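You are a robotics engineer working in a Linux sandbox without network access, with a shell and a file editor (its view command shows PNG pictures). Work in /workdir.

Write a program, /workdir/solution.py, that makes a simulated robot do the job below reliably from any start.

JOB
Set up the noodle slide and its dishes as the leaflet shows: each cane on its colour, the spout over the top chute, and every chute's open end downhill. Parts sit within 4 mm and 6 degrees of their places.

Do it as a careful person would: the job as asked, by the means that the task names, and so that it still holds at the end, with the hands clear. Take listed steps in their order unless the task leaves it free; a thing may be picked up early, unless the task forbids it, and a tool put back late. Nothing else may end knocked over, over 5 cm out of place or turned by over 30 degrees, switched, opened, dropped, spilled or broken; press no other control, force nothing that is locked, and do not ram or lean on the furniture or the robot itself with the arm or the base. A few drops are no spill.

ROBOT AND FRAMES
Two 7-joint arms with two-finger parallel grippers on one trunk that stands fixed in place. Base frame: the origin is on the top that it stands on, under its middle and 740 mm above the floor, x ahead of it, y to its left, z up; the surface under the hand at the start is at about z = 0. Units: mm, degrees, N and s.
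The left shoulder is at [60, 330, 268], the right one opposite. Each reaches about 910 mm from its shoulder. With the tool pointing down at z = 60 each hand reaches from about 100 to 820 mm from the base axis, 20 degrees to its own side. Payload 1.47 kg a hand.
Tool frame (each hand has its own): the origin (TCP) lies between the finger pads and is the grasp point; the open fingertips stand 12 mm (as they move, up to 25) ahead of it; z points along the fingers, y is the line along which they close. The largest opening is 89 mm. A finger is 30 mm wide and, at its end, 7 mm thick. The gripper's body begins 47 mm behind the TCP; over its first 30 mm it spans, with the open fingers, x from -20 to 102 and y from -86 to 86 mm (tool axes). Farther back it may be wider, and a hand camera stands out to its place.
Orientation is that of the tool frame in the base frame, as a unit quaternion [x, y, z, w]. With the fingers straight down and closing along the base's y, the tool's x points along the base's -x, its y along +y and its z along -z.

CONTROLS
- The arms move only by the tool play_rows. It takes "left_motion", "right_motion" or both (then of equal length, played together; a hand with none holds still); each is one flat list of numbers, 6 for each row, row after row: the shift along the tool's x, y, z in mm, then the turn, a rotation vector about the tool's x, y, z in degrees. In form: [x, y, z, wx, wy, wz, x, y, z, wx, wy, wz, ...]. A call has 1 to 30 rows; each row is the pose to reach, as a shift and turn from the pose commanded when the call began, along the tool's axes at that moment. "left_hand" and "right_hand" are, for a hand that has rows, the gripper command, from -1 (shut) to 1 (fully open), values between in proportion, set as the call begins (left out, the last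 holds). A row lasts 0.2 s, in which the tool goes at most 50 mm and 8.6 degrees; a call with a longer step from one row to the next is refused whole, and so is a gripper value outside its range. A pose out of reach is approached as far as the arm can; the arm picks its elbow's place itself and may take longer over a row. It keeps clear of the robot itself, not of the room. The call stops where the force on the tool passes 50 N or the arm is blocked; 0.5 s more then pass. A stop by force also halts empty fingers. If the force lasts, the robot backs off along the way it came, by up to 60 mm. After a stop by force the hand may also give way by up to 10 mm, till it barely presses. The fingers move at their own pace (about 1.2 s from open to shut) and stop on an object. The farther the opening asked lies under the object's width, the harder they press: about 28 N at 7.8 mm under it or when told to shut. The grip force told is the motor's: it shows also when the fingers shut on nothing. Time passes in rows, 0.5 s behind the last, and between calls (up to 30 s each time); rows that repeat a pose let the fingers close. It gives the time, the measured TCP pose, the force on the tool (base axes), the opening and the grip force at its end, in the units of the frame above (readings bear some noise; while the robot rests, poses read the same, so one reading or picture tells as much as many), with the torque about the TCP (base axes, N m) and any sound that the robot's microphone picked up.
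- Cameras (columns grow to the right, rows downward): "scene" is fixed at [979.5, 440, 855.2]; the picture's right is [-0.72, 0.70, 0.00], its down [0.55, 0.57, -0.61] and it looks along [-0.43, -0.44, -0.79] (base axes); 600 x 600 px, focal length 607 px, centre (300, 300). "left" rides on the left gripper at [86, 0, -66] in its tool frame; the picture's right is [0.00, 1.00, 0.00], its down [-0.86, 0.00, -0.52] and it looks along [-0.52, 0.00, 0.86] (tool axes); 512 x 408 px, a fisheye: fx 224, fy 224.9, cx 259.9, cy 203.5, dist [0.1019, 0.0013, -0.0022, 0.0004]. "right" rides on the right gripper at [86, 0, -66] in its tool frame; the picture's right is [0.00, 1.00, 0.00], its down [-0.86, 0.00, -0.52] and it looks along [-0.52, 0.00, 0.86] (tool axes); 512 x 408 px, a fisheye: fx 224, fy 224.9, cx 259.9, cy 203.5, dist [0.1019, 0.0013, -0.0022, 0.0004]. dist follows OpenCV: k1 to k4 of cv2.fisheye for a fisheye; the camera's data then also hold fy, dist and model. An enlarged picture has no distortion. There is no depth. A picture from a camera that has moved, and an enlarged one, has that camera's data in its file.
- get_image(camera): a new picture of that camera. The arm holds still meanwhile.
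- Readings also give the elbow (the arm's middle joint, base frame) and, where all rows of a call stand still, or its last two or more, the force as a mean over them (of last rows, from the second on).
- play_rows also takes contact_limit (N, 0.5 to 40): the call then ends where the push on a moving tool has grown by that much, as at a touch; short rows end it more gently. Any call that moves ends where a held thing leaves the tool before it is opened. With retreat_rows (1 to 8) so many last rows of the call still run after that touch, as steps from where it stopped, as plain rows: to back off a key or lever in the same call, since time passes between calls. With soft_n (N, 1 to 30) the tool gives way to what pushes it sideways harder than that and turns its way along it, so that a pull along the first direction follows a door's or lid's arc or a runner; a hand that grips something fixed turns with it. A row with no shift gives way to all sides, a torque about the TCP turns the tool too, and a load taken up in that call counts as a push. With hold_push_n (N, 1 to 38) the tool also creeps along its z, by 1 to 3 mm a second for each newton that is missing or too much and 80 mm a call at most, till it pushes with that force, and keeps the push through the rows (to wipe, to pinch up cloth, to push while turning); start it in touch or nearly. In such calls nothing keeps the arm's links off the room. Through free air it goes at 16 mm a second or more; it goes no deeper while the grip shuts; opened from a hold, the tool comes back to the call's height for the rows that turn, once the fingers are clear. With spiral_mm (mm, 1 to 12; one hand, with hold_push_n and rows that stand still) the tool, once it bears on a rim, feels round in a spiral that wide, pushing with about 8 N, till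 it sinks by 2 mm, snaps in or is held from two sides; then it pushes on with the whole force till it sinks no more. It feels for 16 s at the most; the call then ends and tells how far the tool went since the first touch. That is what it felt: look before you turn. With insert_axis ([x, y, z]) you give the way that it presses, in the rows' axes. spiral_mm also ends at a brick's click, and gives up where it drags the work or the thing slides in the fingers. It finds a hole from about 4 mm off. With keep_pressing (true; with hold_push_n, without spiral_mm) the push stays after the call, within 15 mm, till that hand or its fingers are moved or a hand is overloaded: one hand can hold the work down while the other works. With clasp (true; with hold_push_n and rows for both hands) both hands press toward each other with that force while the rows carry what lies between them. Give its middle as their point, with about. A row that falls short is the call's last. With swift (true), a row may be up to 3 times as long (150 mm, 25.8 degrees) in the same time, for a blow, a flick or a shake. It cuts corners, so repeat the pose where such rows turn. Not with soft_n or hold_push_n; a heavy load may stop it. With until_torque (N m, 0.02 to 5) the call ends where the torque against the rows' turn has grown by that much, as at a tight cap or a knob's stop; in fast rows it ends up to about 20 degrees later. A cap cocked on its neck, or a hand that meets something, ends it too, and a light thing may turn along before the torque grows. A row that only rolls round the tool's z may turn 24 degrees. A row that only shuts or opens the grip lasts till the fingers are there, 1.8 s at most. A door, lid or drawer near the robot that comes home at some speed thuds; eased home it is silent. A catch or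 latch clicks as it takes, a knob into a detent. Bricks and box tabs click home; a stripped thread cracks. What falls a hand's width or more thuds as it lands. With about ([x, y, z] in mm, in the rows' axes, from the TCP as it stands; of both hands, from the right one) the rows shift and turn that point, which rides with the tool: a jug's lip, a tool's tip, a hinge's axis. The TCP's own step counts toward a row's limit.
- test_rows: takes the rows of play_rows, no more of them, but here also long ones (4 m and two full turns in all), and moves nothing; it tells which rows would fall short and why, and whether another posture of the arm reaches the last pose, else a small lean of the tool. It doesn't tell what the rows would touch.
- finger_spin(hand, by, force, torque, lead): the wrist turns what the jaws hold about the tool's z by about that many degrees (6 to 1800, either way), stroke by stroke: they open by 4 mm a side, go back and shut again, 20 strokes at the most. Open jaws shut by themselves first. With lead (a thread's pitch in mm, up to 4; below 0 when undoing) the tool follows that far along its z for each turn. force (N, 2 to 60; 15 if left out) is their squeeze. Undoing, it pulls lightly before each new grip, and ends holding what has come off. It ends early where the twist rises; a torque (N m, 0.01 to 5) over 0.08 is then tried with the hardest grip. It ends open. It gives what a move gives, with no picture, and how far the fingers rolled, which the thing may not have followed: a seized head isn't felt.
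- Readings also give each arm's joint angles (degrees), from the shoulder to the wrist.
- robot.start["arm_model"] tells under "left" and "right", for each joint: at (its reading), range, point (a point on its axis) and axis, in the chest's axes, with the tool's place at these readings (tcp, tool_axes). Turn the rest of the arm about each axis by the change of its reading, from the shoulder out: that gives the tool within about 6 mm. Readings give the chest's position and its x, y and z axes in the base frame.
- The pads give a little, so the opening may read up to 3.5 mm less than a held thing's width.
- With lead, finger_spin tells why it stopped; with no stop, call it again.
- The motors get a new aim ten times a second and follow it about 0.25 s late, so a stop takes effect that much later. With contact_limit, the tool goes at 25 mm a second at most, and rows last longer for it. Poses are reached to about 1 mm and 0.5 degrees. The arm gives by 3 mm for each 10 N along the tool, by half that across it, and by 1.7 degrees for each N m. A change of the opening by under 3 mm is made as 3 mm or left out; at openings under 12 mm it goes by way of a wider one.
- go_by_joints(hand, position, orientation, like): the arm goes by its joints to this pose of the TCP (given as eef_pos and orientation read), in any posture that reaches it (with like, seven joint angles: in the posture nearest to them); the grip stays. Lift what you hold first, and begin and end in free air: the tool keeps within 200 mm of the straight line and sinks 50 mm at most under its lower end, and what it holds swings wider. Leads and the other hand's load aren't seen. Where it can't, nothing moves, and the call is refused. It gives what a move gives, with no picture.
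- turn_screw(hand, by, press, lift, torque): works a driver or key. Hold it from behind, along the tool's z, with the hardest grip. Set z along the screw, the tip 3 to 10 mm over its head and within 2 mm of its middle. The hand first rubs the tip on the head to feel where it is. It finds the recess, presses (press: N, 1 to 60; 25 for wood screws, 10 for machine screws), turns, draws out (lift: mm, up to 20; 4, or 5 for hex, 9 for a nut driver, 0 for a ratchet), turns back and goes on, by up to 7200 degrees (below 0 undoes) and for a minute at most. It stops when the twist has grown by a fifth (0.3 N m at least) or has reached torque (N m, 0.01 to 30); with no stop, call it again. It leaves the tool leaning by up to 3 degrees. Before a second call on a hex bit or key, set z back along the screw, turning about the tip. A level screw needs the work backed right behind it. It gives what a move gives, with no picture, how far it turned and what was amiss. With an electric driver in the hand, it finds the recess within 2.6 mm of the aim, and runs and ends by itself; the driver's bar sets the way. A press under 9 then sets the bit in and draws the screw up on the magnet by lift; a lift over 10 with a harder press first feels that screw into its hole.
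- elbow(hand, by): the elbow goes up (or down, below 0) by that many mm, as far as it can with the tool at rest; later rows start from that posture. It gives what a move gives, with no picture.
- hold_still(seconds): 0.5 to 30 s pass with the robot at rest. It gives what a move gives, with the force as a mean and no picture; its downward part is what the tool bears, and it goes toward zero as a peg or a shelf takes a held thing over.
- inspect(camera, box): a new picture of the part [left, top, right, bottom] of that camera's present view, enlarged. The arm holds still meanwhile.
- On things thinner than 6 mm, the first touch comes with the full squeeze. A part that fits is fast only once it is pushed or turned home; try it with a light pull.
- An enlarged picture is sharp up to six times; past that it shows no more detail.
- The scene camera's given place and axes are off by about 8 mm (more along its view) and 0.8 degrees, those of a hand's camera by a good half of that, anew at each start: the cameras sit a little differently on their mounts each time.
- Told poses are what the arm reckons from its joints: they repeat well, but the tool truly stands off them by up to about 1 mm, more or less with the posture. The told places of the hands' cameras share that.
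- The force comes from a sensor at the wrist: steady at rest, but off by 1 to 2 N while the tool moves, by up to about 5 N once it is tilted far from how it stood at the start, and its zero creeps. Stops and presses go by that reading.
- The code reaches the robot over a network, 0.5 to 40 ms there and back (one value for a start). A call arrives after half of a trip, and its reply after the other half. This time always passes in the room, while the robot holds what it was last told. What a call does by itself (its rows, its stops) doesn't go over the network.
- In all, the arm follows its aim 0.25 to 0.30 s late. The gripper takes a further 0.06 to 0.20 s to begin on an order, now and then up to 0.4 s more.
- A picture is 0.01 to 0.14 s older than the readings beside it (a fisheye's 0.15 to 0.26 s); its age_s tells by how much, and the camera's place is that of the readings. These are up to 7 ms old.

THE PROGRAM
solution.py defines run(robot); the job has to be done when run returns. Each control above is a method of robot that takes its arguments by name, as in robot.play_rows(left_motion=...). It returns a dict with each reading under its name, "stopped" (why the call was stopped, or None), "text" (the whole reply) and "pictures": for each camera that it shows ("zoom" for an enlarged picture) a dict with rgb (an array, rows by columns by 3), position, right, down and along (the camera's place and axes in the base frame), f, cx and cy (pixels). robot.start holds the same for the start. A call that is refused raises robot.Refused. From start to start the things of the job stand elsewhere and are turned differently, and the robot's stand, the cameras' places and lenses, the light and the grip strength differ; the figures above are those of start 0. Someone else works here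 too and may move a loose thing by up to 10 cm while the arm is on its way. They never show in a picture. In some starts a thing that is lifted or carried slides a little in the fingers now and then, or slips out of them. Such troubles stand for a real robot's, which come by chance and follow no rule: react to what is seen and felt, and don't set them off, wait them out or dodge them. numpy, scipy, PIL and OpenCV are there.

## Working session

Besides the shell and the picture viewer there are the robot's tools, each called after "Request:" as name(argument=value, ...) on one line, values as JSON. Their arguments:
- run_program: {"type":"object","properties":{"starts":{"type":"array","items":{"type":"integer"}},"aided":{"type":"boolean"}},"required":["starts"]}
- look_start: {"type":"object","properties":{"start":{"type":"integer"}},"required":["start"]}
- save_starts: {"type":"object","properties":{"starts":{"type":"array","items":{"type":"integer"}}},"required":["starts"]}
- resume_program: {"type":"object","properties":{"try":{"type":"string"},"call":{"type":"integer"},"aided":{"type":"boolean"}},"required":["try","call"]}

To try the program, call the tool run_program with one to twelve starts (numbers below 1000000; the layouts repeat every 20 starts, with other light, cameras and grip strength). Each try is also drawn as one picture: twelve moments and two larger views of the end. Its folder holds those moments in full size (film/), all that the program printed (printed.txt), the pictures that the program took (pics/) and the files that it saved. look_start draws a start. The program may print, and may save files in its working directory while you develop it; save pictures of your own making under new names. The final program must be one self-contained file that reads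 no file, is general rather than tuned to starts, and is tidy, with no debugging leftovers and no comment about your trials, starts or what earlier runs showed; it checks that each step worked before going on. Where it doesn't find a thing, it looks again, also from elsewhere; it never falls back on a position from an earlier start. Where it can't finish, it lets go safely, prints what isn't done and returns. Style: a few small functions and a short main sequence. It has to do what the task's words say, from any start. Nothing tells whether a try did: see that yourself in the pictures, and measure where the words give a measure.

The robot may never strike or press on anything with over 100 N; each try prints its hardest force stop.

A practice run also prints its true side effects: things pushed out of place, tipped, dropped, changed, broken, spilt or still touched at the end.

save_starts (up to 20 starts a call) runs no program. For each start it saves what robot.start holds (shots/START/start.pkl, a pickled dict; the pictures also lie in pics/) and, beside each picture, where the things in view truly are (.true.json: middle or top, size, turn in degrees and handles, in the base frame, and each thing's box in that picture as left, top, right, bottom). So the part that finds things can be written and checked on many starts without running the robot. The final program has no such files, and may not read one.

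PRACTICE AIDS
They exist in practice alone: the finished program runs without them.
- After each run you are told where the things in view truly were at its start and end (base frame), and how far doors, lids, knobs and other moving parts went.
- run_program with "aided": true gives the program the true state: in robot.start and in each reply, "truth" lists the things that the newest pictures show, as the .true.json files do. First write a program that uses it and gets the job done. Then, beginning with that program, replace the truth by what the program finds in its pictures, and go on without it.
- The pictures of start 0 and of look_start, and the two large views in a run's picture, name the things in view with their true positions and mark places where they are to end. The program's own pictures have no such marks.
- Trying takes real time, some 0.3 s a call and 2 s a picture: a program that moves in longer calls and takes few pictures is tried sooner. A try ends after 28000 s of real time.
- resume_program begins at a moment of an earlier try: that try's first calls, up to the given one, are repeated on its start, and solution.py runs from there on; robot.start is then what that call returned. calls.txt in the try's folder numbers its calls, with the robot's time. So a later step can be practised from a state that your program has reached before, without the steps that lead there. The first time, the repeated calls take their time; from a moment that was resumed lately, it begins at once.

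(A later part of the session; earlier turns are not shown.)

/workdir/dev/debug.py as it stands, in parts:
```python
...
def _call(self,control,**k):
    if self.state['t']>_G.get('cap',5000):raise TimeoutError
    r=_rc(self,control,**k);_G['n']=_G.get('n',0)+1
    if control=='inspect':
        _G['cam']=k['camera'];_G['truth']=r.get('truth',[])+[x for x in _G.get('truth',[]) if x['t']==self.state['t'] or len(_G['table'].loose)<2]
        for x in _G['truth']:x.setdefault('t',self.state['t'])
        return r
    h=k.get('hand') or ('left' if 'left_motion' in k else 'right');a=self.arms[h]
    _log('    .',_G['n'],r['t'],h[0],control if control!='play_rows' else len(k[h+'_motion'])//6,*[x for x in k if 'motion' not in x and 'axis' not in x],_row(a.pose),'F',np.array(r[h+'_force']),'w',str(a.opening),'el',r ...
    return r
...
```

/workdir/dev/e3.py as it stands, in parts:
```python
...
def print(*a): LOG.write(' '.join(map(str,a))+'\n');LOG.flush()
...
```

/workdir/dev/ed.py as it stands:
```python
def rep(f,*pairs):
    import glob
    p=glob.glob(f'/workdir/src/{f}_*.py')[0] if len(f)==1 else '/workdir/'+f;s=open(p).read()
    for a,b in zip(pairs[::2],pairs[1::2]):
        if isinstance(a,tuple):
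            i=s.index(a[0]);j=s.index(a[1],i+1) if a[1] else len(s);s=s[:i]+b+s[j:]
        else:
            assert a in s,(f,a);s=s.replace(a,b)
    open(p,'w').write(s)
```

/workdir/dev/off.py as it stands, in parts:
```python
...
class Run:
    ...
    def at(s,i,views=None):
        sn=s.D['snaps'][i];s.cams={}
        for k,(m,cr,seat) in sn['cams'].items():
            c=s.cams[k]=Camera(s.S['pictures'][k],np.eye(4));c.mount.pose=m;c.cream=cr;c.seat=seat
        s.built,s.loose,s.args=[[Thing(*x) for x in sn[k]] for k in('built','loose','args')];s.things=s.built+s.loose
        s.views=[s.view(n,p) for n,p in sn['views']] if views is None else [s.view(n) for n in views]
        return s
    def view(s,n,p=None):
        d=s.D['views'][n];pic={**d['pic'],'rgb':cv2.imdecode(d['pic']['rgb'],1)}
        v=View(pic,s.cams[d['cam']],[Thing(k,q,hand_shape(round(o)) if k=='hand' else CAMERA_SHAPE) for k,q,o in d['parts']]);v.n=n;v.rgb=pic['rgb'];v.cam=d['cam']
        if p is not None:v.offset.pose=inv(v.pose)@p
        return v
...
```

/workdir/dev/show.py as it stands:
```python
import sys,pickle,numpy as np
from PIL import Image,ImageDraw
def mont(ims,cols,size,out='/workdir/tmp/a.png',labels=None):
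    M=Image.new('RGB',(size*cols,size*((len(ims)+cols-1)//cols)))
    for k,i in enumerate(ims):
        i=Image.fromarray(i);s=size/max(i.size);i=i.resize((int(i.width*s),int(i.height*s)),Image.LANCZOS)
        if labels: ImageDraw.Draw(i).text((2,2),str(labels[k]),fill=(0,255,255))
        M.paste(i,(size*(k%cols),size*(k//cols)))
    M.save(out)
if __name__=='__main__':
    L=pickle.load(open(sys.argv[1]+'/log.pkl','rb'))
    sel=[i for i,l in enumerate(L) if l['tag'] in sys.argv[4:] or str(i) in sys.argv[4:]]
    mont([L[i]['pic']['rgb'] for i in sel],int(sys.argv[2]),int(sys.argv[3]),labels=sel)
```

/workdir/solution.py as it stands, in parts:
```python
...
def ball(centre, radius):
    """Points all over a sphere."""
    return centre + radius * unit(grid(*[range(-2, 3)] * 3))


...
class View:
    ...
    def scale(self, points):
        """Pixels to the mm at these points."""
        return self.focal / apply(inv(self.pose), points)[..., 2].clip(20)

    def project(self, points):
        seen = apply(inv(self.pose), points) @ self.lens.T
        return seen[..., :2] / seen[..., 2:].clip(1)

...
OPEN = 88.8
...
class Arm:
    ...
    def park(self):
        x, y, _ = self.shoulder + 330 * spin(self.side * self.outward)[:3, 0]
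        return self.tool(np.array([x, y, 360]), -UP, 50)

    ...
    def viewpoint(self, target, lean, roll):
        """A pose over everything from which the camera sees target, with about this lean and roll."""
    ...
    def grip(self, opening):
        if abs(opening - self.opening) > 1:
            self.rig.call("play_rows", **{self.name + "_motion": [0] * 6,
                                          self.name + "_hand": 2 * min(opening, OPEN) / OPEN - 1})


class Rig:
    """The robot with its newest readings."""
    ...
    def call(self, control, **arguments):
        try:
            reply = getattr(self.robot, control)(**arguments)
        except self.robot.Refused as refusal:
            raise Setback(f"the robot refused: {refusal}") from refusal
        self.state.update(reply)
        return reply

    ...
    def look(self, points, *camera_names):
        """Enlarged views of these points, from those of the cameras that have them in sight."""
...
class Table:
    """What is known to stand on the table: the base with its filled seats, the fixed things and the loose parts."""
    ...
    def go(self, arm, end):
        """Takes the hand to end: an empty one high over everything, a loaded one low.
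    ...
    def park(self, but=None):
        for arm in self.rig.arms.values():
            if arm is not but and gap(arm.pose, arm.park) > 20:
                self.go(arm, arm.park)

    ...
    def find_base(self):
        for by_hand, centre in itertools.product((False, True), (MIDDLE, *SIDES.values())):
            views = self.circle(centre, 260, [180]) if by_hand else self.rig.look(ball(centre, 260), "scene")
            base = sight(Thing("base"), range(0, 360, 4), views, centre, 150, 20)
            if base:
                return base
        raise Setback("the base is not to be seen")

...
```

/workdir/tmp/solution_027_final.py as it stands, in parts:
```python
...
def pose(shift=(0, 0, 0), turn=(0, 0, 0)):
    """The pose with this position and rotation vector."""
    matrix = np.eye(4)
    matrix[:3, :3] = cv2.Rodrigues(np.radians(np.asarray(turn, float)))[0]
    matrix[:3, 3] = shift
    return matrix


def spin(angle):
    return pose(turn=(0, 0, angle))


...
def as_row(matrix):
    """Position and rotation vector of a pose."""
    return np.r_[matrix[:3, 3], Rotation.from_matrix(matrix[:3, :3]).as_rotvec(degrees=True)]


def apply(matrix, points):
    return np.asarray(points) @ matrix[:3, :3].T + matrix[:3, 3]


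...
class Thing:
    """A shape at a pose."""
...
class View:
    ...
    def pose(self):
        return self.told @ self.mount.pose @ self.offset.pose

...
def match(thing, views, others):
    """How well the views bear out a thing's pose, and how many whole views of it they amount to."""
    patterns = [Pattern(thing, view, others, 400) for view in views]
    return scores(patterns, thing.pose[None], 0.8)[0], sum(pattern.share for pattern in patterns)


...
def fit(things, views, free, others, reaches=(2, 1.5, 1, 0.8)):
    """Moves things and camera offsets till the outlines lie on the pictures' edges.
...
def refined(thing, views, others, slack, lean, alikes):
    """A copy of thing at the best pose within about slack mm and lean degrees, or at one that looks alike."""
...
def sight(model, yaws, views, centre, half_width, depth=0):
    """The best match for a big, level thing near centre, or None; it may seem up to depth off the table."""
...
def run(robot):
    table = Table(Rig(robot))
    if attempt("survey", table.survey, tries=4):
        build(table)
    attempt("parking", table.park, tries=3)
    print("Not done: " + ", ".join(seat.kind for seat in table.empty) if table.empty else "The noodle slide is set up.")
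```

View /workdir/tmp/a.png

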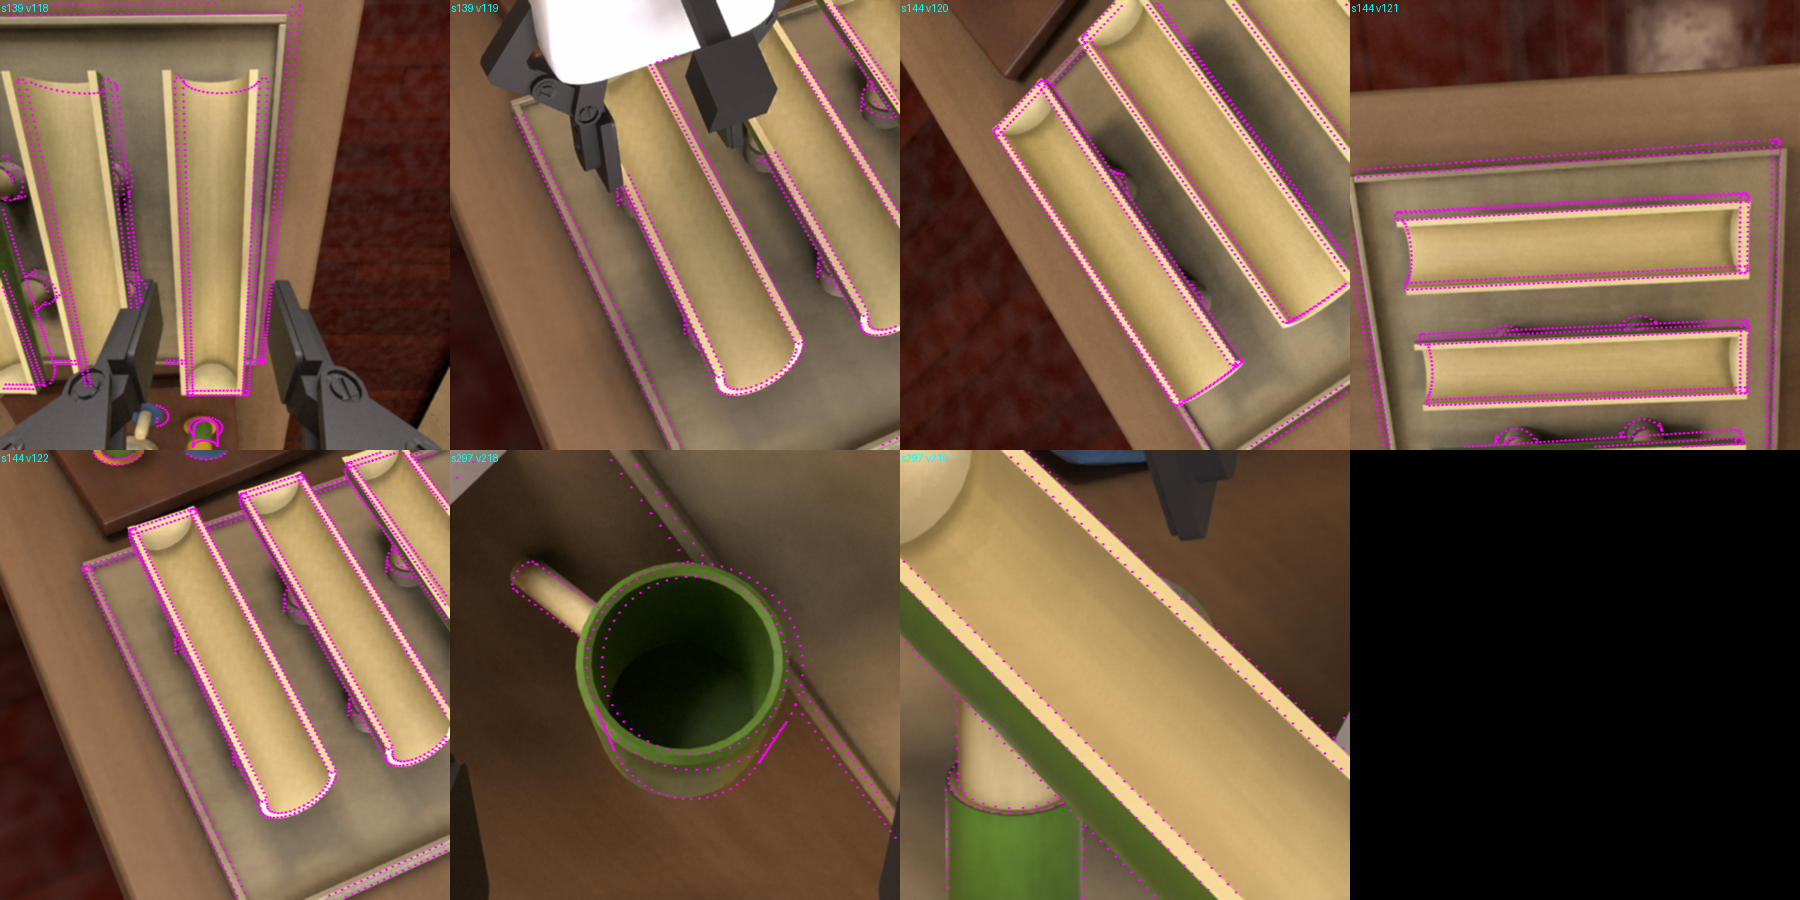

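```bash
cd /workdir; sed -n 41,60p dev/off.py; cat > tmp/t42.py <<'E'
from off import *
from multiprocessing import Pool
def one(run):
    r=Run(run);sn=r.D['snaps']
    i0=next(i for i,s in enumerate(sn) if s['name']=='calibrate end');r.at(i0);cams=r.cams
    base=next(t for t in r.things if t.kind=='base');m0={k:as_row(c.mount.pose) for k,c in cams.items()}
    far=[];
    for n,d in enumerate(r.D['views'][:12]):
        if d['cam']!='scene' and len(far)<6: far.append(r.view(n))
    # close views: after letting go / hovering, with the things built at that time
    close=[]
    for i,s in enumerate(sn):
        if s['name']=='align end' and s['args'][0][0] in('cup','pot','lid','yellow cane','blue cane'):
            v=r.view(s['views'][0][0]);T=[Thing(*x) for x in s['built']+s['args'] if x[0]!='base'];v.robot_parts=v.robot_parts+T;close.append(v)
    V=far+close
    play={c.mount:(6,6,6,.7,.7,.7) for c in cams.values()};play.update({v.offset:(.7,.7,.7,.15,.15,.15) for v in V})
    fit([base],V,{base:(2,2,0,0,0,1),**play},[],(4,3,3,2,2,1.5,1,1))
    out=run[4:]
    for k in('left','right'):
        c=cams[k];tip=apply(inv(c.seat@c.mount.pose),np.array([0,0,20.]))
        e=apply(c.seat@pose(m0[k][:3],m0[k][3:]),tip)-(0,0,20)
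        out+=' | %s cal %s best %s err@tcp %s'%(k[0],np.round(m0[k][:3],1),np.round(as_row(c.mount.pose)[:3],1),np.round(e,1))
    return out,{k:c.mount.pose for k,c in cams.items()}
runs=[d[5:] for d in sorted(glob.glob('runs/02[68]_*'))]
R=Pool(4).map(one,runs)
for o,_ in R:print(o)
pickle.dump({r:m for r,(_,m) in zip(runs,R)},open('tmp/bestmounts.pkl','wb'))
E
nproc; time ./py tmp/t42.py
```

```text
        v=View(pic,s.cams[d['cam']],[Thing(k,q,hand_shape(round(o)) if k=='hand' else CAMERA_SHAPE) for k,q,o in d['parts']]);v.n=n;v.rgb=pic['rgb'];v.cam=d['cam']
        if p is not None:v.offset.pose=inv(v.pose)@p
        return v
    def table(s):
        class R: start=s.S
        T=Table(Rig(R));T.rig.cameras=s.cams
        for t in s.things:
            if t.kind=='base':T.set_base(t.pose)
            elif t.kind=='leaflet' or 'tray' in t.kind:T.fixed[t.kind]=t
            else:T.add(t)
        return T
Table.recheck=lambda *a:None
def rw(M): return np.r_[M[:3,3],np.degrees(np.arcsin(M[:2,2].clip(-1,1)))].round()
def pstr(p,T):
    cl=cloud_of(t for t in T.things if t is not p.thing)
    return f'{p.thing.kind} {p.arm.name} w{p.grasp.width}/{p.grasp.opening} c{p.grasp.cost:.1f} {rw(p.source)} r{p.arm.roll(p.source):.0f} -> {rw(p.target)} r{p.arm.roll(p.target):.0f} seat c{p.seat.cost} lean {p.seat.lean:.0f} '+' '.join('e%.1f c%.1f'%(p.arm.effort(x),crowding(p.arm,x,p.grasp,cl)) for x in(p.source,p.target))
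2
start69 | l cal [-0.7 -2.3 -8.1] best [-0.5 -1.3 -8.7] err@tcp [ 0.3 -0.   0.8] | r cal [ 3.2  1.9 -6.1] best [ 3.4  2.4 -6.3] err@tcp [ 0.3 -0.3  0.3]
start71 | l cal [-0.2 -0.8 -0.4] best [ 0.2 -1.  -0.3] err@tcp [-0.1 -0.3 -0.2] | r cal [-2.  -5.5  9.6] best [-1.7 -4.6  9.9] err@tcp [ 0.8 -0.4  0.2]
start72 | l cal [ 1.3 -4.2 -0.7] best [ 2.3 -3.6 -0.8] err@tcp [ 0.4 -0.7  0.4] | r cal [0.4 1.5 4.9] best [-0.5  2.3  4.7] err@tcp [0.5 0.8 0.5]
start74 | l cal [-3.5 -0.7 -2.2] best [-2.4  0.9 -2.5] err@tcp [ 0.9 -1.   0.8] | r cal [-4.4  0.2 -3.9] best [-4.6  0.9 -4. ] err@tcp [0.5 0.1 0.5]
start76 | l cal [ 2.2 -0.9  5.8] best [ 2.5 -1.1  5.8] err@tcp [-0.1 -0.3  0. ] | r cal [-0.1 -1.3  3.3] best [ 0.2 -1.2  3.2] err@tcp [-0.  -0.2  0.1]
start78 | l cal [2.8 2.8 8.1] best [2.6 1.8 8.2] err@tcp [-0.7  0.4 -0.4] | r cal [-1.7 -0.9 -4. ] best [-1.4 -0.5 -3.8] err@tcp [ 0.4 -0.2 -0. ]
start79 | l cal [-4.3 -0.  -3.3] best [-3.7  0.4 -3.6] err@tcp [ 0.2 -0.5  0.5] | r cal [ 1.7 -3.1 -4.1] best [ 1.2 -2.1 -4.4] err@tcp [0.4 0.2 0.5]
start81 | l cal [-1.5  3.1 -3.6] best [-1.6  4.  -3.2] err@tcp [ 0.8 -0.1 -0. ] | r cal [ 1.1 -2.3  2.3] best [-0.2 -1.4  2.6] err@tcp [ 0.7  1.1 -0. ]
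start83 | l cal [ 2.7 -3.5 -8.1] best [ 3.6 -2.4 -7.8] err@tcp [ 0.9 -0.8  0.1] | r cal [ 3.  -3.4  1.9] best [ 3.  -2.1  1.5] err@tcp [0.7 0.2 0.8]
start90 | l cal [-2.8  2.6 -0.5] best [-2.6  2.2 -0.6] err@tcp [-0.3 -0.2 -0. ] | r cal [  2.4   1.3 -10.7] best [  1.7   2.2 -10.6] err@tcp [0.7 0.5 0.2]
start93 | l cal [1.1 0.2 5.6] best [1.9 0.9 5.5] err@tcp [ 0.6 -0.6  0.4] | r cal [ 2.   1.3 -8.9] best [ 1.2  1.5 -9.3] err@tcp [0.  0.3 0.4]
start97 | l cal [ 0.5  0.8 -6.3] best [ 0.8  0.4 -6. ] err@tcp [-0.1 -0.1 -0.4] | r cal [-1.6 -1.8 -1.7] best [-1.8  1.9 -1.4] err@tcp [2.6 0.1 1. ]
start101 | l cal [ 1.1 -0.5 -5.1] best [ 1.5 -0.7 -5. ] err@tcp [-0.1 -0.2 -0.1] | r cal [ 2.7 -1.3  5.3] best [ 3.1 -1.3  5.4] err@tcp [ 0.2 -0.2  0.1]
start103 | l cal [ 1.6 -1.1 -0.4] best [ 2.9 -0.5 -0.2] err@tcp [ 0.6 -0.8  0.1] | r cal [-1.5  1.1 -3.1] best [-1.2  1.9 -2.9] err@tcp [ 0.7 -0.1  0.1]
start105 | l cal [ 2.5  1.9 -1.2] best [ 3.1  1.8 -1. ] err@tcp [ 0.1 -0.4 -0.1] | r cal [-1.3  5.3 17.6] best [-0.9  6.3 17.7] err@tcp [ 0.7 -0.5  0.4]
start109 | l cal [ 0.2 -1.7  7.2] best [ 0.9 -1.   7.7] err@tcp [ 0.7 -0.3 -0.3] | r cal [-2.6  1.3  1.8] best [-2.4  1.   1.8] err@tcp [-0.2 -0.1 -0.1]
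start110 | l cal [-2.5 -0.6  5.1] best [-2.  -0.7  4.8] err@tcp [-0.2 -0.2  0.3] | r cal [ 5.8 -4.4 11.4] best [ 5.4 -3.7 11.5] err@tcp [0.5 0.4 0.2]
start113 | l cal [-0.3  0.4  6.6] best [2.3 2.  6.7] err@tcp [ 1.1 -1.9  0.4] | r cal [ 2.2  4.8 -8. ] best [ 1.9  4.9 -7.6] err@tcp [ 0.2  0.3 -0.4]
start116 | l cal [-0.4 -0.3 -5.6] best [-0.1 -0.  -5.7] err@tcp [ 0.3 -0.2  0.2] | r cal [ 3.  -2.7  0. ] best [ 4.  -2.3 -0.1] err@tcp [ 0.2 -0.7  0.3]
start117 | l cal [ 4.  -2.6  4.5] best [ 3.5 -2.3  4.9] err@tcp [ 0.4  0.6 -0.3] | r cal [-0.7 -3.1 -5.8] best [-0.3 -2.9 -6. ] err@tcp [-0.  -0.5  0.2]
start118 | l cal [-1.6  2.1  1.3] best [-1.9  2.6  1.6] err@tcp [ 0.5  0.1 -0.1] | r cal [-0.5  1.   6.6] best [-0.3  1.7  6.8] err@tcp [ 0.6 -0.2  0.1]
start84 | l cal [-4.7 -0.6  7.8] best [-1.8  1.4  7.9] err@tcp [ 1.3 -2.5  0.3] | r cal [-3.2 -0.1  5.5] best [-1.4  1.4  5.2] err@tcp [ 1.  -1.6  0.9]
start88 | l cal [-2.8  1.2 -7.4] best [-2.4  1.3 -7.4] err@tcp [ 0.2 -0.4  0.1] | r cal [ 3.   3.9 -7.2] best [ 2.8  3.8 -7.4] err@tcp [-0.2  0.1  0.2]
start95 | l cal [-1.  -1.  -1.8] best [-0.9 -1.  -2.1] err@tcp [ 0.1 -0.   0.5] | r cal [ 1.8  0.4 -4.5] best [ 1.9  1.2 -4.6] err@tcp [0.6 0.3 0.4]
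real	0m22.277s
user	0m40.096s
sys	0m2.771s
```

```bash
cd /workdir; cat > tmp/t43.py <<'E'
from off import *
from multiprocessing import Pool
BM=pickle.load(open('tmp/bestmounts.pkl','rb'))
def one(run):
    r=Run(run);sn=r.D['snaps'];out=run[4:];E=[]
    i0=next(i for i,s in enumerate(sn) if s['name']=='calibrate end')
    for mode in range(5):
        r.at(i0);cams=r.cams;base=next(t for t in r.things if t.kind=='base')
        n0=next(n for n,d in enumerate(r.D['views']) if d['cam']!='scene');V=[r.view(n) for n in range(n0-1,n0+6)]
        play={c.mount:(6,6,15,.7,.7,.7) for c in cams.values()}
        play.update({v.offset:(.5,.5,.5,.1,.1,.1) if mode!=3 else (1,1,1,.3,.3,.3) for v in V[1:]})
        if mode==2:
            for k in('left','right'):cams[k].mount.pose=BM[run][k]
        if mode: fit([base],V,{base:(5,5,0,0,0,2) if mode!=4 else (5,5,0,1,1,2),**play},[],(2,2,1.5,1,1,.8,.8))
        out+=' |'
        for k in('left','right'):
            c=cams[k];e=apply(c.seat@c.mount.pose@inv(c.seat@BM[run][k]),np.array([0,0,20.]))-(0,0,20);out+=' %.1f'%norm(e[:2]);E.append(norm(e[:2]))
    return out+' tilt %s '%as_row(spin(-as_row(base.pose)[5])@base.pose)[3:5]+' '.join('%.2f'%match(base,[v],[])[0] for v in V),E
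runs=[d[5:] for d in sorted(glob.glob('runs/02[68]_*'))]
R=Pool(2).map(one,runs)
for o,e in R:
    if max(e)>1.2:print(o)
E=np.array([e for _,e in R]).reshape(len(R),-1,2);print('rms',np.sqrt((E**2).mean((0,2))),'max',E.max((0,2)))
E
time ./py tmp/t43.py
```

```text
start74 | 1.3 0.5 | 1.3 0.6 | 1.2 0.5 | 0.7 0.6 | 1.3 0.6 tilt [-0.02  0.01] 0.84 0.90 0.87 0.90 0.92 0.91 0.91
start81 | 0.8 1.3 | 0.7 1.1 | 0.7 1.0 | 0.4 0.3 | 0.6 1.1 tilt [0.08 0.02] 0.90 0.89 0.81 0.89 0.76 0.75 0.75
start83 | 1.2 0.7 | 1.2 0.7 | 1.1 0.6 | 0.6 0.6 | 1.3 0.6 tilt [ 0.08 -0.05] 0.94 0.92 0.88 0.94 0.92 0.93 0.94
start97 | 0.2 2.6 | 0.2 3.0 | 0.3 2.0 | 0.1 2.0 | 0.4 3.1 tilt [ 0.26 -0.18] 0.90 0.86 0.83 0.85 0.82 0.84 0.87
start113 | 2.2 0.4 | 2.3 0.2 | 2.1 0.2 | 0.5 0.2 | 2.1 0.4 tilt [-0.12 -0.  ] 0.93 0.90 0.90 0.93 0.92 0.91 0.93
start84 | 2.8 1.9 | 2.0 2.3 | 1.5 1.9 | 2.0 2.1 | 3.1 2.9 tilt [0.27 0.07] 0.91 0.54 0.86 0.92 0.55 0.92 0.92
rms [0.93 0.92 0.79 0.68 1.01] max [2.82 3.03 2.09 2.12 3.13]
real	0m30.962s
user	0m57.564s
sys	0m2.678s
```

```bash
cd /workdir; cat > tmp/t44.py <<'E'
from off import *
BM=pickle.load(open('tmp/bestmounts.pkl','rb'));A=[]
for run in BM:
    r=Run(run);sn=r.D['snaps'];r.at(next(i for i,s in enumerate(sn) if s['name']=='calibrate end'));cams=r.cams;base=next(t for t in r.things if t.kind=='base')
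    n0=next(n for n,d in enumerate(r.D['views']) if d['cam']!='scene');V=[r.view(n) for n in range(n0,n0+6)]
    for k in('left','right'):cams[k].mount.pose=BM[run][k]
    for _ in range(2):fit([base],V,{v.offset:(3,3,3,1,1,1) for v in V},[],(3,2,1.5,1,1,.8,.8))
    A.append([as_row(v.offset.pose) for v in V])
    if run[-2:] in('84','97'):
        for v in V:print(run,v.cam,as_row(v.offset.pose),'%.2f'%match(base,[v],[])[0],r.D['views'][v.n]['pic'].get('age_s'))
A=np.array(A);print('mean');print(A.mean(0));print('sd',A.std(0).mean(0))
E
time ./py tmp/t44.py
```

```text
026_start97 left [ 0.82  0.53 -0.19  0.05  0.15  0.08] 0.86 0.183
026_start97 left [-0.39 -0.29 -0.91 -0.01 -0.03  0.11] 0.83 0.201
026_start97 left [-0.28  0.91 -0.12  0.11  0.01  0.02] 0.85 0.19
026_start97 right [-0.46 -1.44  0.03  0.11 -0.43 -0.23] 0.87 0.236
026_start97 right [-2.28 -3.5   0.5  -0.56  0.59 -0.74] 0.85 0.242
026_start97 right [-0.33  1.09 -0.63  0.03 -0.11  0.12] 0.87 0.243
028_start84 left [-0.7   2.2  -5.06 -0.08  0.4   0.15] 0.73 0.224
028_start84 left [-0.94 -1.47  0.29 -0.23  0.11  0.6 ] 0.86 0.237
028_start84 left [-1.07  0.1  -0.61 -0.03 -0.21  0.25] 0.92 0.212
028_start84 right [-0.96  1.57 -0.55  0.3  -0.23 -0.02] 0.62 0.243
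028_start84 right [-2.6  -2.45  0.37 -0.26  0.4   0.23] 0.91 0.224
028_start84 right [-0.6   0.22 -0.16  0.06  0.06  0.2 ] 0.92 0.234
mean
[[-0.11  0.44 -0.4   0.07  0.15  0.06]
 [ 0.23 -1.11 -0.04 -0.1  -0.02  0.16]
 [-0.19  0.43 -0.06  0.04 -0.04 -0.  ]
 [-0.26  0.25  0.13  0.08 -0.07 -0.05]
 [-0.97 -0.9   0.08 -0.12  0.14 -0.22]
 [ 0.01  0.16 -0.25  0.05  0.01  0.06]]
sd [0.66 0.7  0.58 0.12 0.14 0.19]
real	0m20.769s
user	0m19.414s
sys	0m1.280s
```

```bash
cd /workdir; cat src/*.py > solution.py; cat >> solution.py <<'E'

def run(robot):
    np.set_printoptions(precision=2,suppress=True,linewidth=200)
    table=Table(Rig(robot));table.park();base=table.find_base();c=base.middle*(1,1,0)
    for arm in table.rig.arms.values():
        table.park(but=arm)
        for angle,roll in zip((180,90,0),(50,150,240)):
            table.go(arm,arm.viewpoint(c,.35*spin(angle*arm.side)[:2,0],roll));arm.grip(OPEN)
            a=table.rig.look(ball(c,175),arm.name)[0];table.rig.call('hold_still',seconds=0.5);b=table.rig.look(ball(c,175),arm.name)[0]
            g=[np.float32(v.image.mean(2)) for v in(a,b)]
            s=cv2.phaseCorrelate(g[0],g[1],cv2.createHanningWindow(g[0].shape[::-1],cv2.CV_32F))[0] if g[0].shape==g[1].shape else (99,99)
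            print(arm.name,angle,'shift mm',(np.array(s)-(b.project(c)-a.project(c)))/a.scale(c),'joints',np.int32(table.rig.state[arm.name+'_joint angles']))
E
```

```text
(no output)
```

Request:
run_program(starts=[84,97], aided=true)

```text
start 84: the program ran to its end; ended at 42 s after 38 calls; force stops 0; side effects: none; picture: runs/029_start84/film.png
truly, at the start (base frame, mm): noodle slide base middle [592.0, -64.0, 18.0], turned 95.0 degrees; basin middle [650.0, -305.0, 23.0], turned 90.0 degrees; draining basket middle [650.0, -425.0, 28.0], turned 90.0 degrees; dipping cup middle [545.0, -285.0, 29.0], turned 90.0 degrees; dipping cup middle [561.0, -358.0, 29.0], turned 89.0 degrees; ginger pot middle [561.0, -425.0, 22.0], turned 171.0 degrees; pot lid middle [450.0, -445.0, 20.0], turned 90.0 degrees; yellow banded cane middle [302.0, 267.0, 25.0], turned 65.0 degrees; yellow banded cane middle [487.0, 130.0, 31.0], turned -116.0 degrees; bamboo chute middle [675.0, 225.0, 36.0], turned 90.0 degrees; blue banded cane middle [350.0, 183.0, 48.0], turned -34.0 degrees; blue banded cane middle [475.0, 245.0, 54.0], turned 90.0 degrees; bamboo chute middle [607.0, 225.0, 36.0], turned 90.0 degrees; red banded cane middle [430.0, 285.0, 76.0], turned 90.0 degrees; red banded cane middle [475.0, 325.0, 76.0], turned 90.0 degrees; bamboo chute middle [539.0, 225.0, 36.0], turned 90.0 degrees
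truly, at the end (base frame, mm): noodle slide base middle [592.0, -64.0, 18.0], turned 95.0 degrees; basin middle [650.0, -305.0, 23.0], turned 90.0 degrees; draining basket middle [650.0, -425.0, 28.0], turned 90.0 degrees; dipping cup middle [545.0, -285.0, 29.0], turned 90.0 degrees; dipping cup middle [561.0, -358.0, 29.0], turned 89.0 degrees; ginger pot middle [561.0, -425.0, 22.0], turned 171.0 degrees; pot lid middle [450.0, -445.0, 20.0], turned 90.0 degrees; yellow banded cane middle [302.0, 267.0, 25.0], turned 65.0 degrees; yellow banded cane middle [487.0, 130.0, 31.0], turned -116.0 degrees; bamboo chute middle [675.0, 225.0, 36.0], turned 90.0 degrees; blue banded cane middle [350.0, 183.0, 48.0], turned -34.0 degrees; blue banded cane middle [475.0, 245.0, 54.0], turned 90.0 degrees; bamboo chute middle [607.0, 225.0, 36.0], turned 90.0 degrees; red banded cane middle [430.0, 285.0, 76.0], turned 90.0 degrees; red banded cane middle [475.0, 325.0, 76.0], turned 90.0 degrees; bamboo chute middle [539.0, 225.0, 36.0], turned 90.0 degrees
left 180 shift mm [1.7  0.25] joints [  23    3   11   99   13   62 -103]
left 90 shift mm [ 2.89 -1.06] joints [-32   2  42 112  50  55 -80]
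left 0 shift mm [0.63 0.45] joints [28 27  5 67  1 69  4]
right 180 shift mm [ 0.79 -0.7 ] joints [  19    6    6   90    6   82 -139]
right 90 shift mm [-1.31  0.37] joints [ 34  -4 -38 117  46  61 -78]
right 0 shift mm [1.79 0.01] joints [ 50  29 -26  64  -1  82  51]

start 97: the program ran to its end; ended at 44 s after 39 calls; force stops 0; side effects: none; picture: runs/029_start97/film.png
truly, at the start (base frame, mm): noodle slide base middle [572.0, -14.0, 18.0], turned 91.0 degrees; basin middle [658.0, -261.0, 23.0], turned 91.0 degrees; draining basket middle [658.0, -405.0, 28.0], turned -33.0 degrees; dipping cup middle [519.0, -229.0, 29.0], turned 135.0 degrees; dipping cup middle [508.0, -331.0, 29.0], turned -173.0 degrees; ginger pot middle [521.0, -409.0, 22.0], turned -30.0 degrees; pot lid middle [442.0, -386.0, 20.0], turned -8.0 degrees; yellow banded cane middle [348.0, 292.0, 25.0], turned 15.0 degrees; yellow banded cane middle [475.0, 215.0, 31.0], turned 90.0 degrees; bamboo chute middle [675.0, 275.0, 36.0], turned 90.0 degrees; blue banded cane middle [416.0, 229.0, 54.0], turned -125.0 degrees; blue banded cane middle [475.0, 295.0, 54.0], turned 90.0 degrees; bamboo chute middle [607.0, 275.0, 36.0], turned 90.0 degrees; red banded cane middle [430.0, 335.0, 76.0], turned 90.0 degrees; red banded cane middle [475.0, 375.0, 76.0], turned 90.0 degrees; bamboo chute middle [539.0, 275.0, 36.0], turned 90.0 degrees
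truly, at the end (base frame, mm): noodle slide base middle [572.0, -14.0, 18.0], turned 91.0 degrees; basin middle [658.0, -261.0, 23.0], turned 91.0 degrees; draining basket middle [658.0, -405.0, 28.0], turned -33.0 degrees; dipping cup middle [519.0, -229.0, 29.0], turned 135.0 degrees; dipping cup middle [508.0, -331.0, 29.0], turned -173.0 degrees; ginger pot middle [521.0, -409.0, 22.0], turned -30.0 degrees; pot lid middle [442.0, -386.0, 20.0], turned -8.0 degrees; yellow banded cane middle [348.0, 292.0, 25.0], turned 15.0 degrees; yellow banded cane middle [475.0, 215.0, 31.0], turned 90.0 degrees; bamboo chute middle [675.0, 275.0, 36.0], turned 90.0 degrees; blue banded cane middle [416.0, 229.0, 54.0], turned -125.0 degrees; blue banded cane middle [475.0, 295.0, 54.0], turned 90.0 degrees; bamboo chute middle [607.0, 275.0, 36.0], turned 90.0 degrees; red banded cane middle [430.0, 335.0, 76.0], turned 90.0 degrees; red banded cane middle [475.0, 375.0, 76.0], turned 90.0 degrees; bamboo chute middle [539.0, 275.0, 36.0], turned 90.0 degrees
left 180 shift mm [-0.23 -0.3 ] joints [  26   15   11   78    1   87 -134]
left 90 shift mm [0.11 0.01] joints [ 34  -4 -29 118  48  58 -80]
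left 0 shift mm [-0.73  0.26] joints [27 17  2 82  3 65  3]
right 180 shift mm [-1.82 -1.11] joints [  22   10   11   84    3   84 -136]
right 90 shift mm [-0.31  1.58] joints [ 31  -6 -29 120  47  58 -79]
right 0 shift mm [-0.19 -0.05] joints [ 52  30 -24  63  -1  83  51]
```

```bash
cd /workdir; ./py - <<'E'
from ed import rep
rep('d','''        """Enlarged views of these points, from those of the cameras that have them in sight."""
        views = []
        for name in camera_names:
''','''        """Enlarged views of these points, from those of the cameras that have them in sight.

        A picture is older than the pose told with it, so a hand first comes to rest.
        """
        views = []
        for name in camera_names:
            if name in self.arms:
                self.call("hold_still", seconds=0.5)
''')
rep('c','refined(thing, views, others, slack, 12, True): 1,','refined(thing, views, others, slack, 12, len(views) > 1): 1,')
E
python3 - <<'E'
p='/workdir/dev/debug.py';s=open(p).read()
s=s.replace("    if control=='inspect':\n","    if control=='hold_still':return r\n    if control=='inspect':\n",1);open(p,'w').write(s)
E
diff -r tmp/src_027 src; ./build; rm -rf tmp/src_030; cp -r src tmp/src_030
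```

```text
diff -r tmp/src_027/c_vision.py src/c_vision.py
318c318
<                refined(thing, views, others, slack, 12, True): 1,
---
>                refined(thing, views, others, slack, 12, len(views) > 1): 1,
diff -r tmp/src_027/d_robot.py src/d_robot.py
209c209,212
<         """Enlarged views of these points, from those of the cameras that have them in sight."""
---
>         """Enlarged views of these points, from those of the cameras that have them in sight.
> 
>         A picture is older than the pose told with it, so a hand first comes to rest.
>         """
211a215,216
>             if name in self.arms:
>                 self.call("hold_still", seconds=0.5)
1845 solution.py
```

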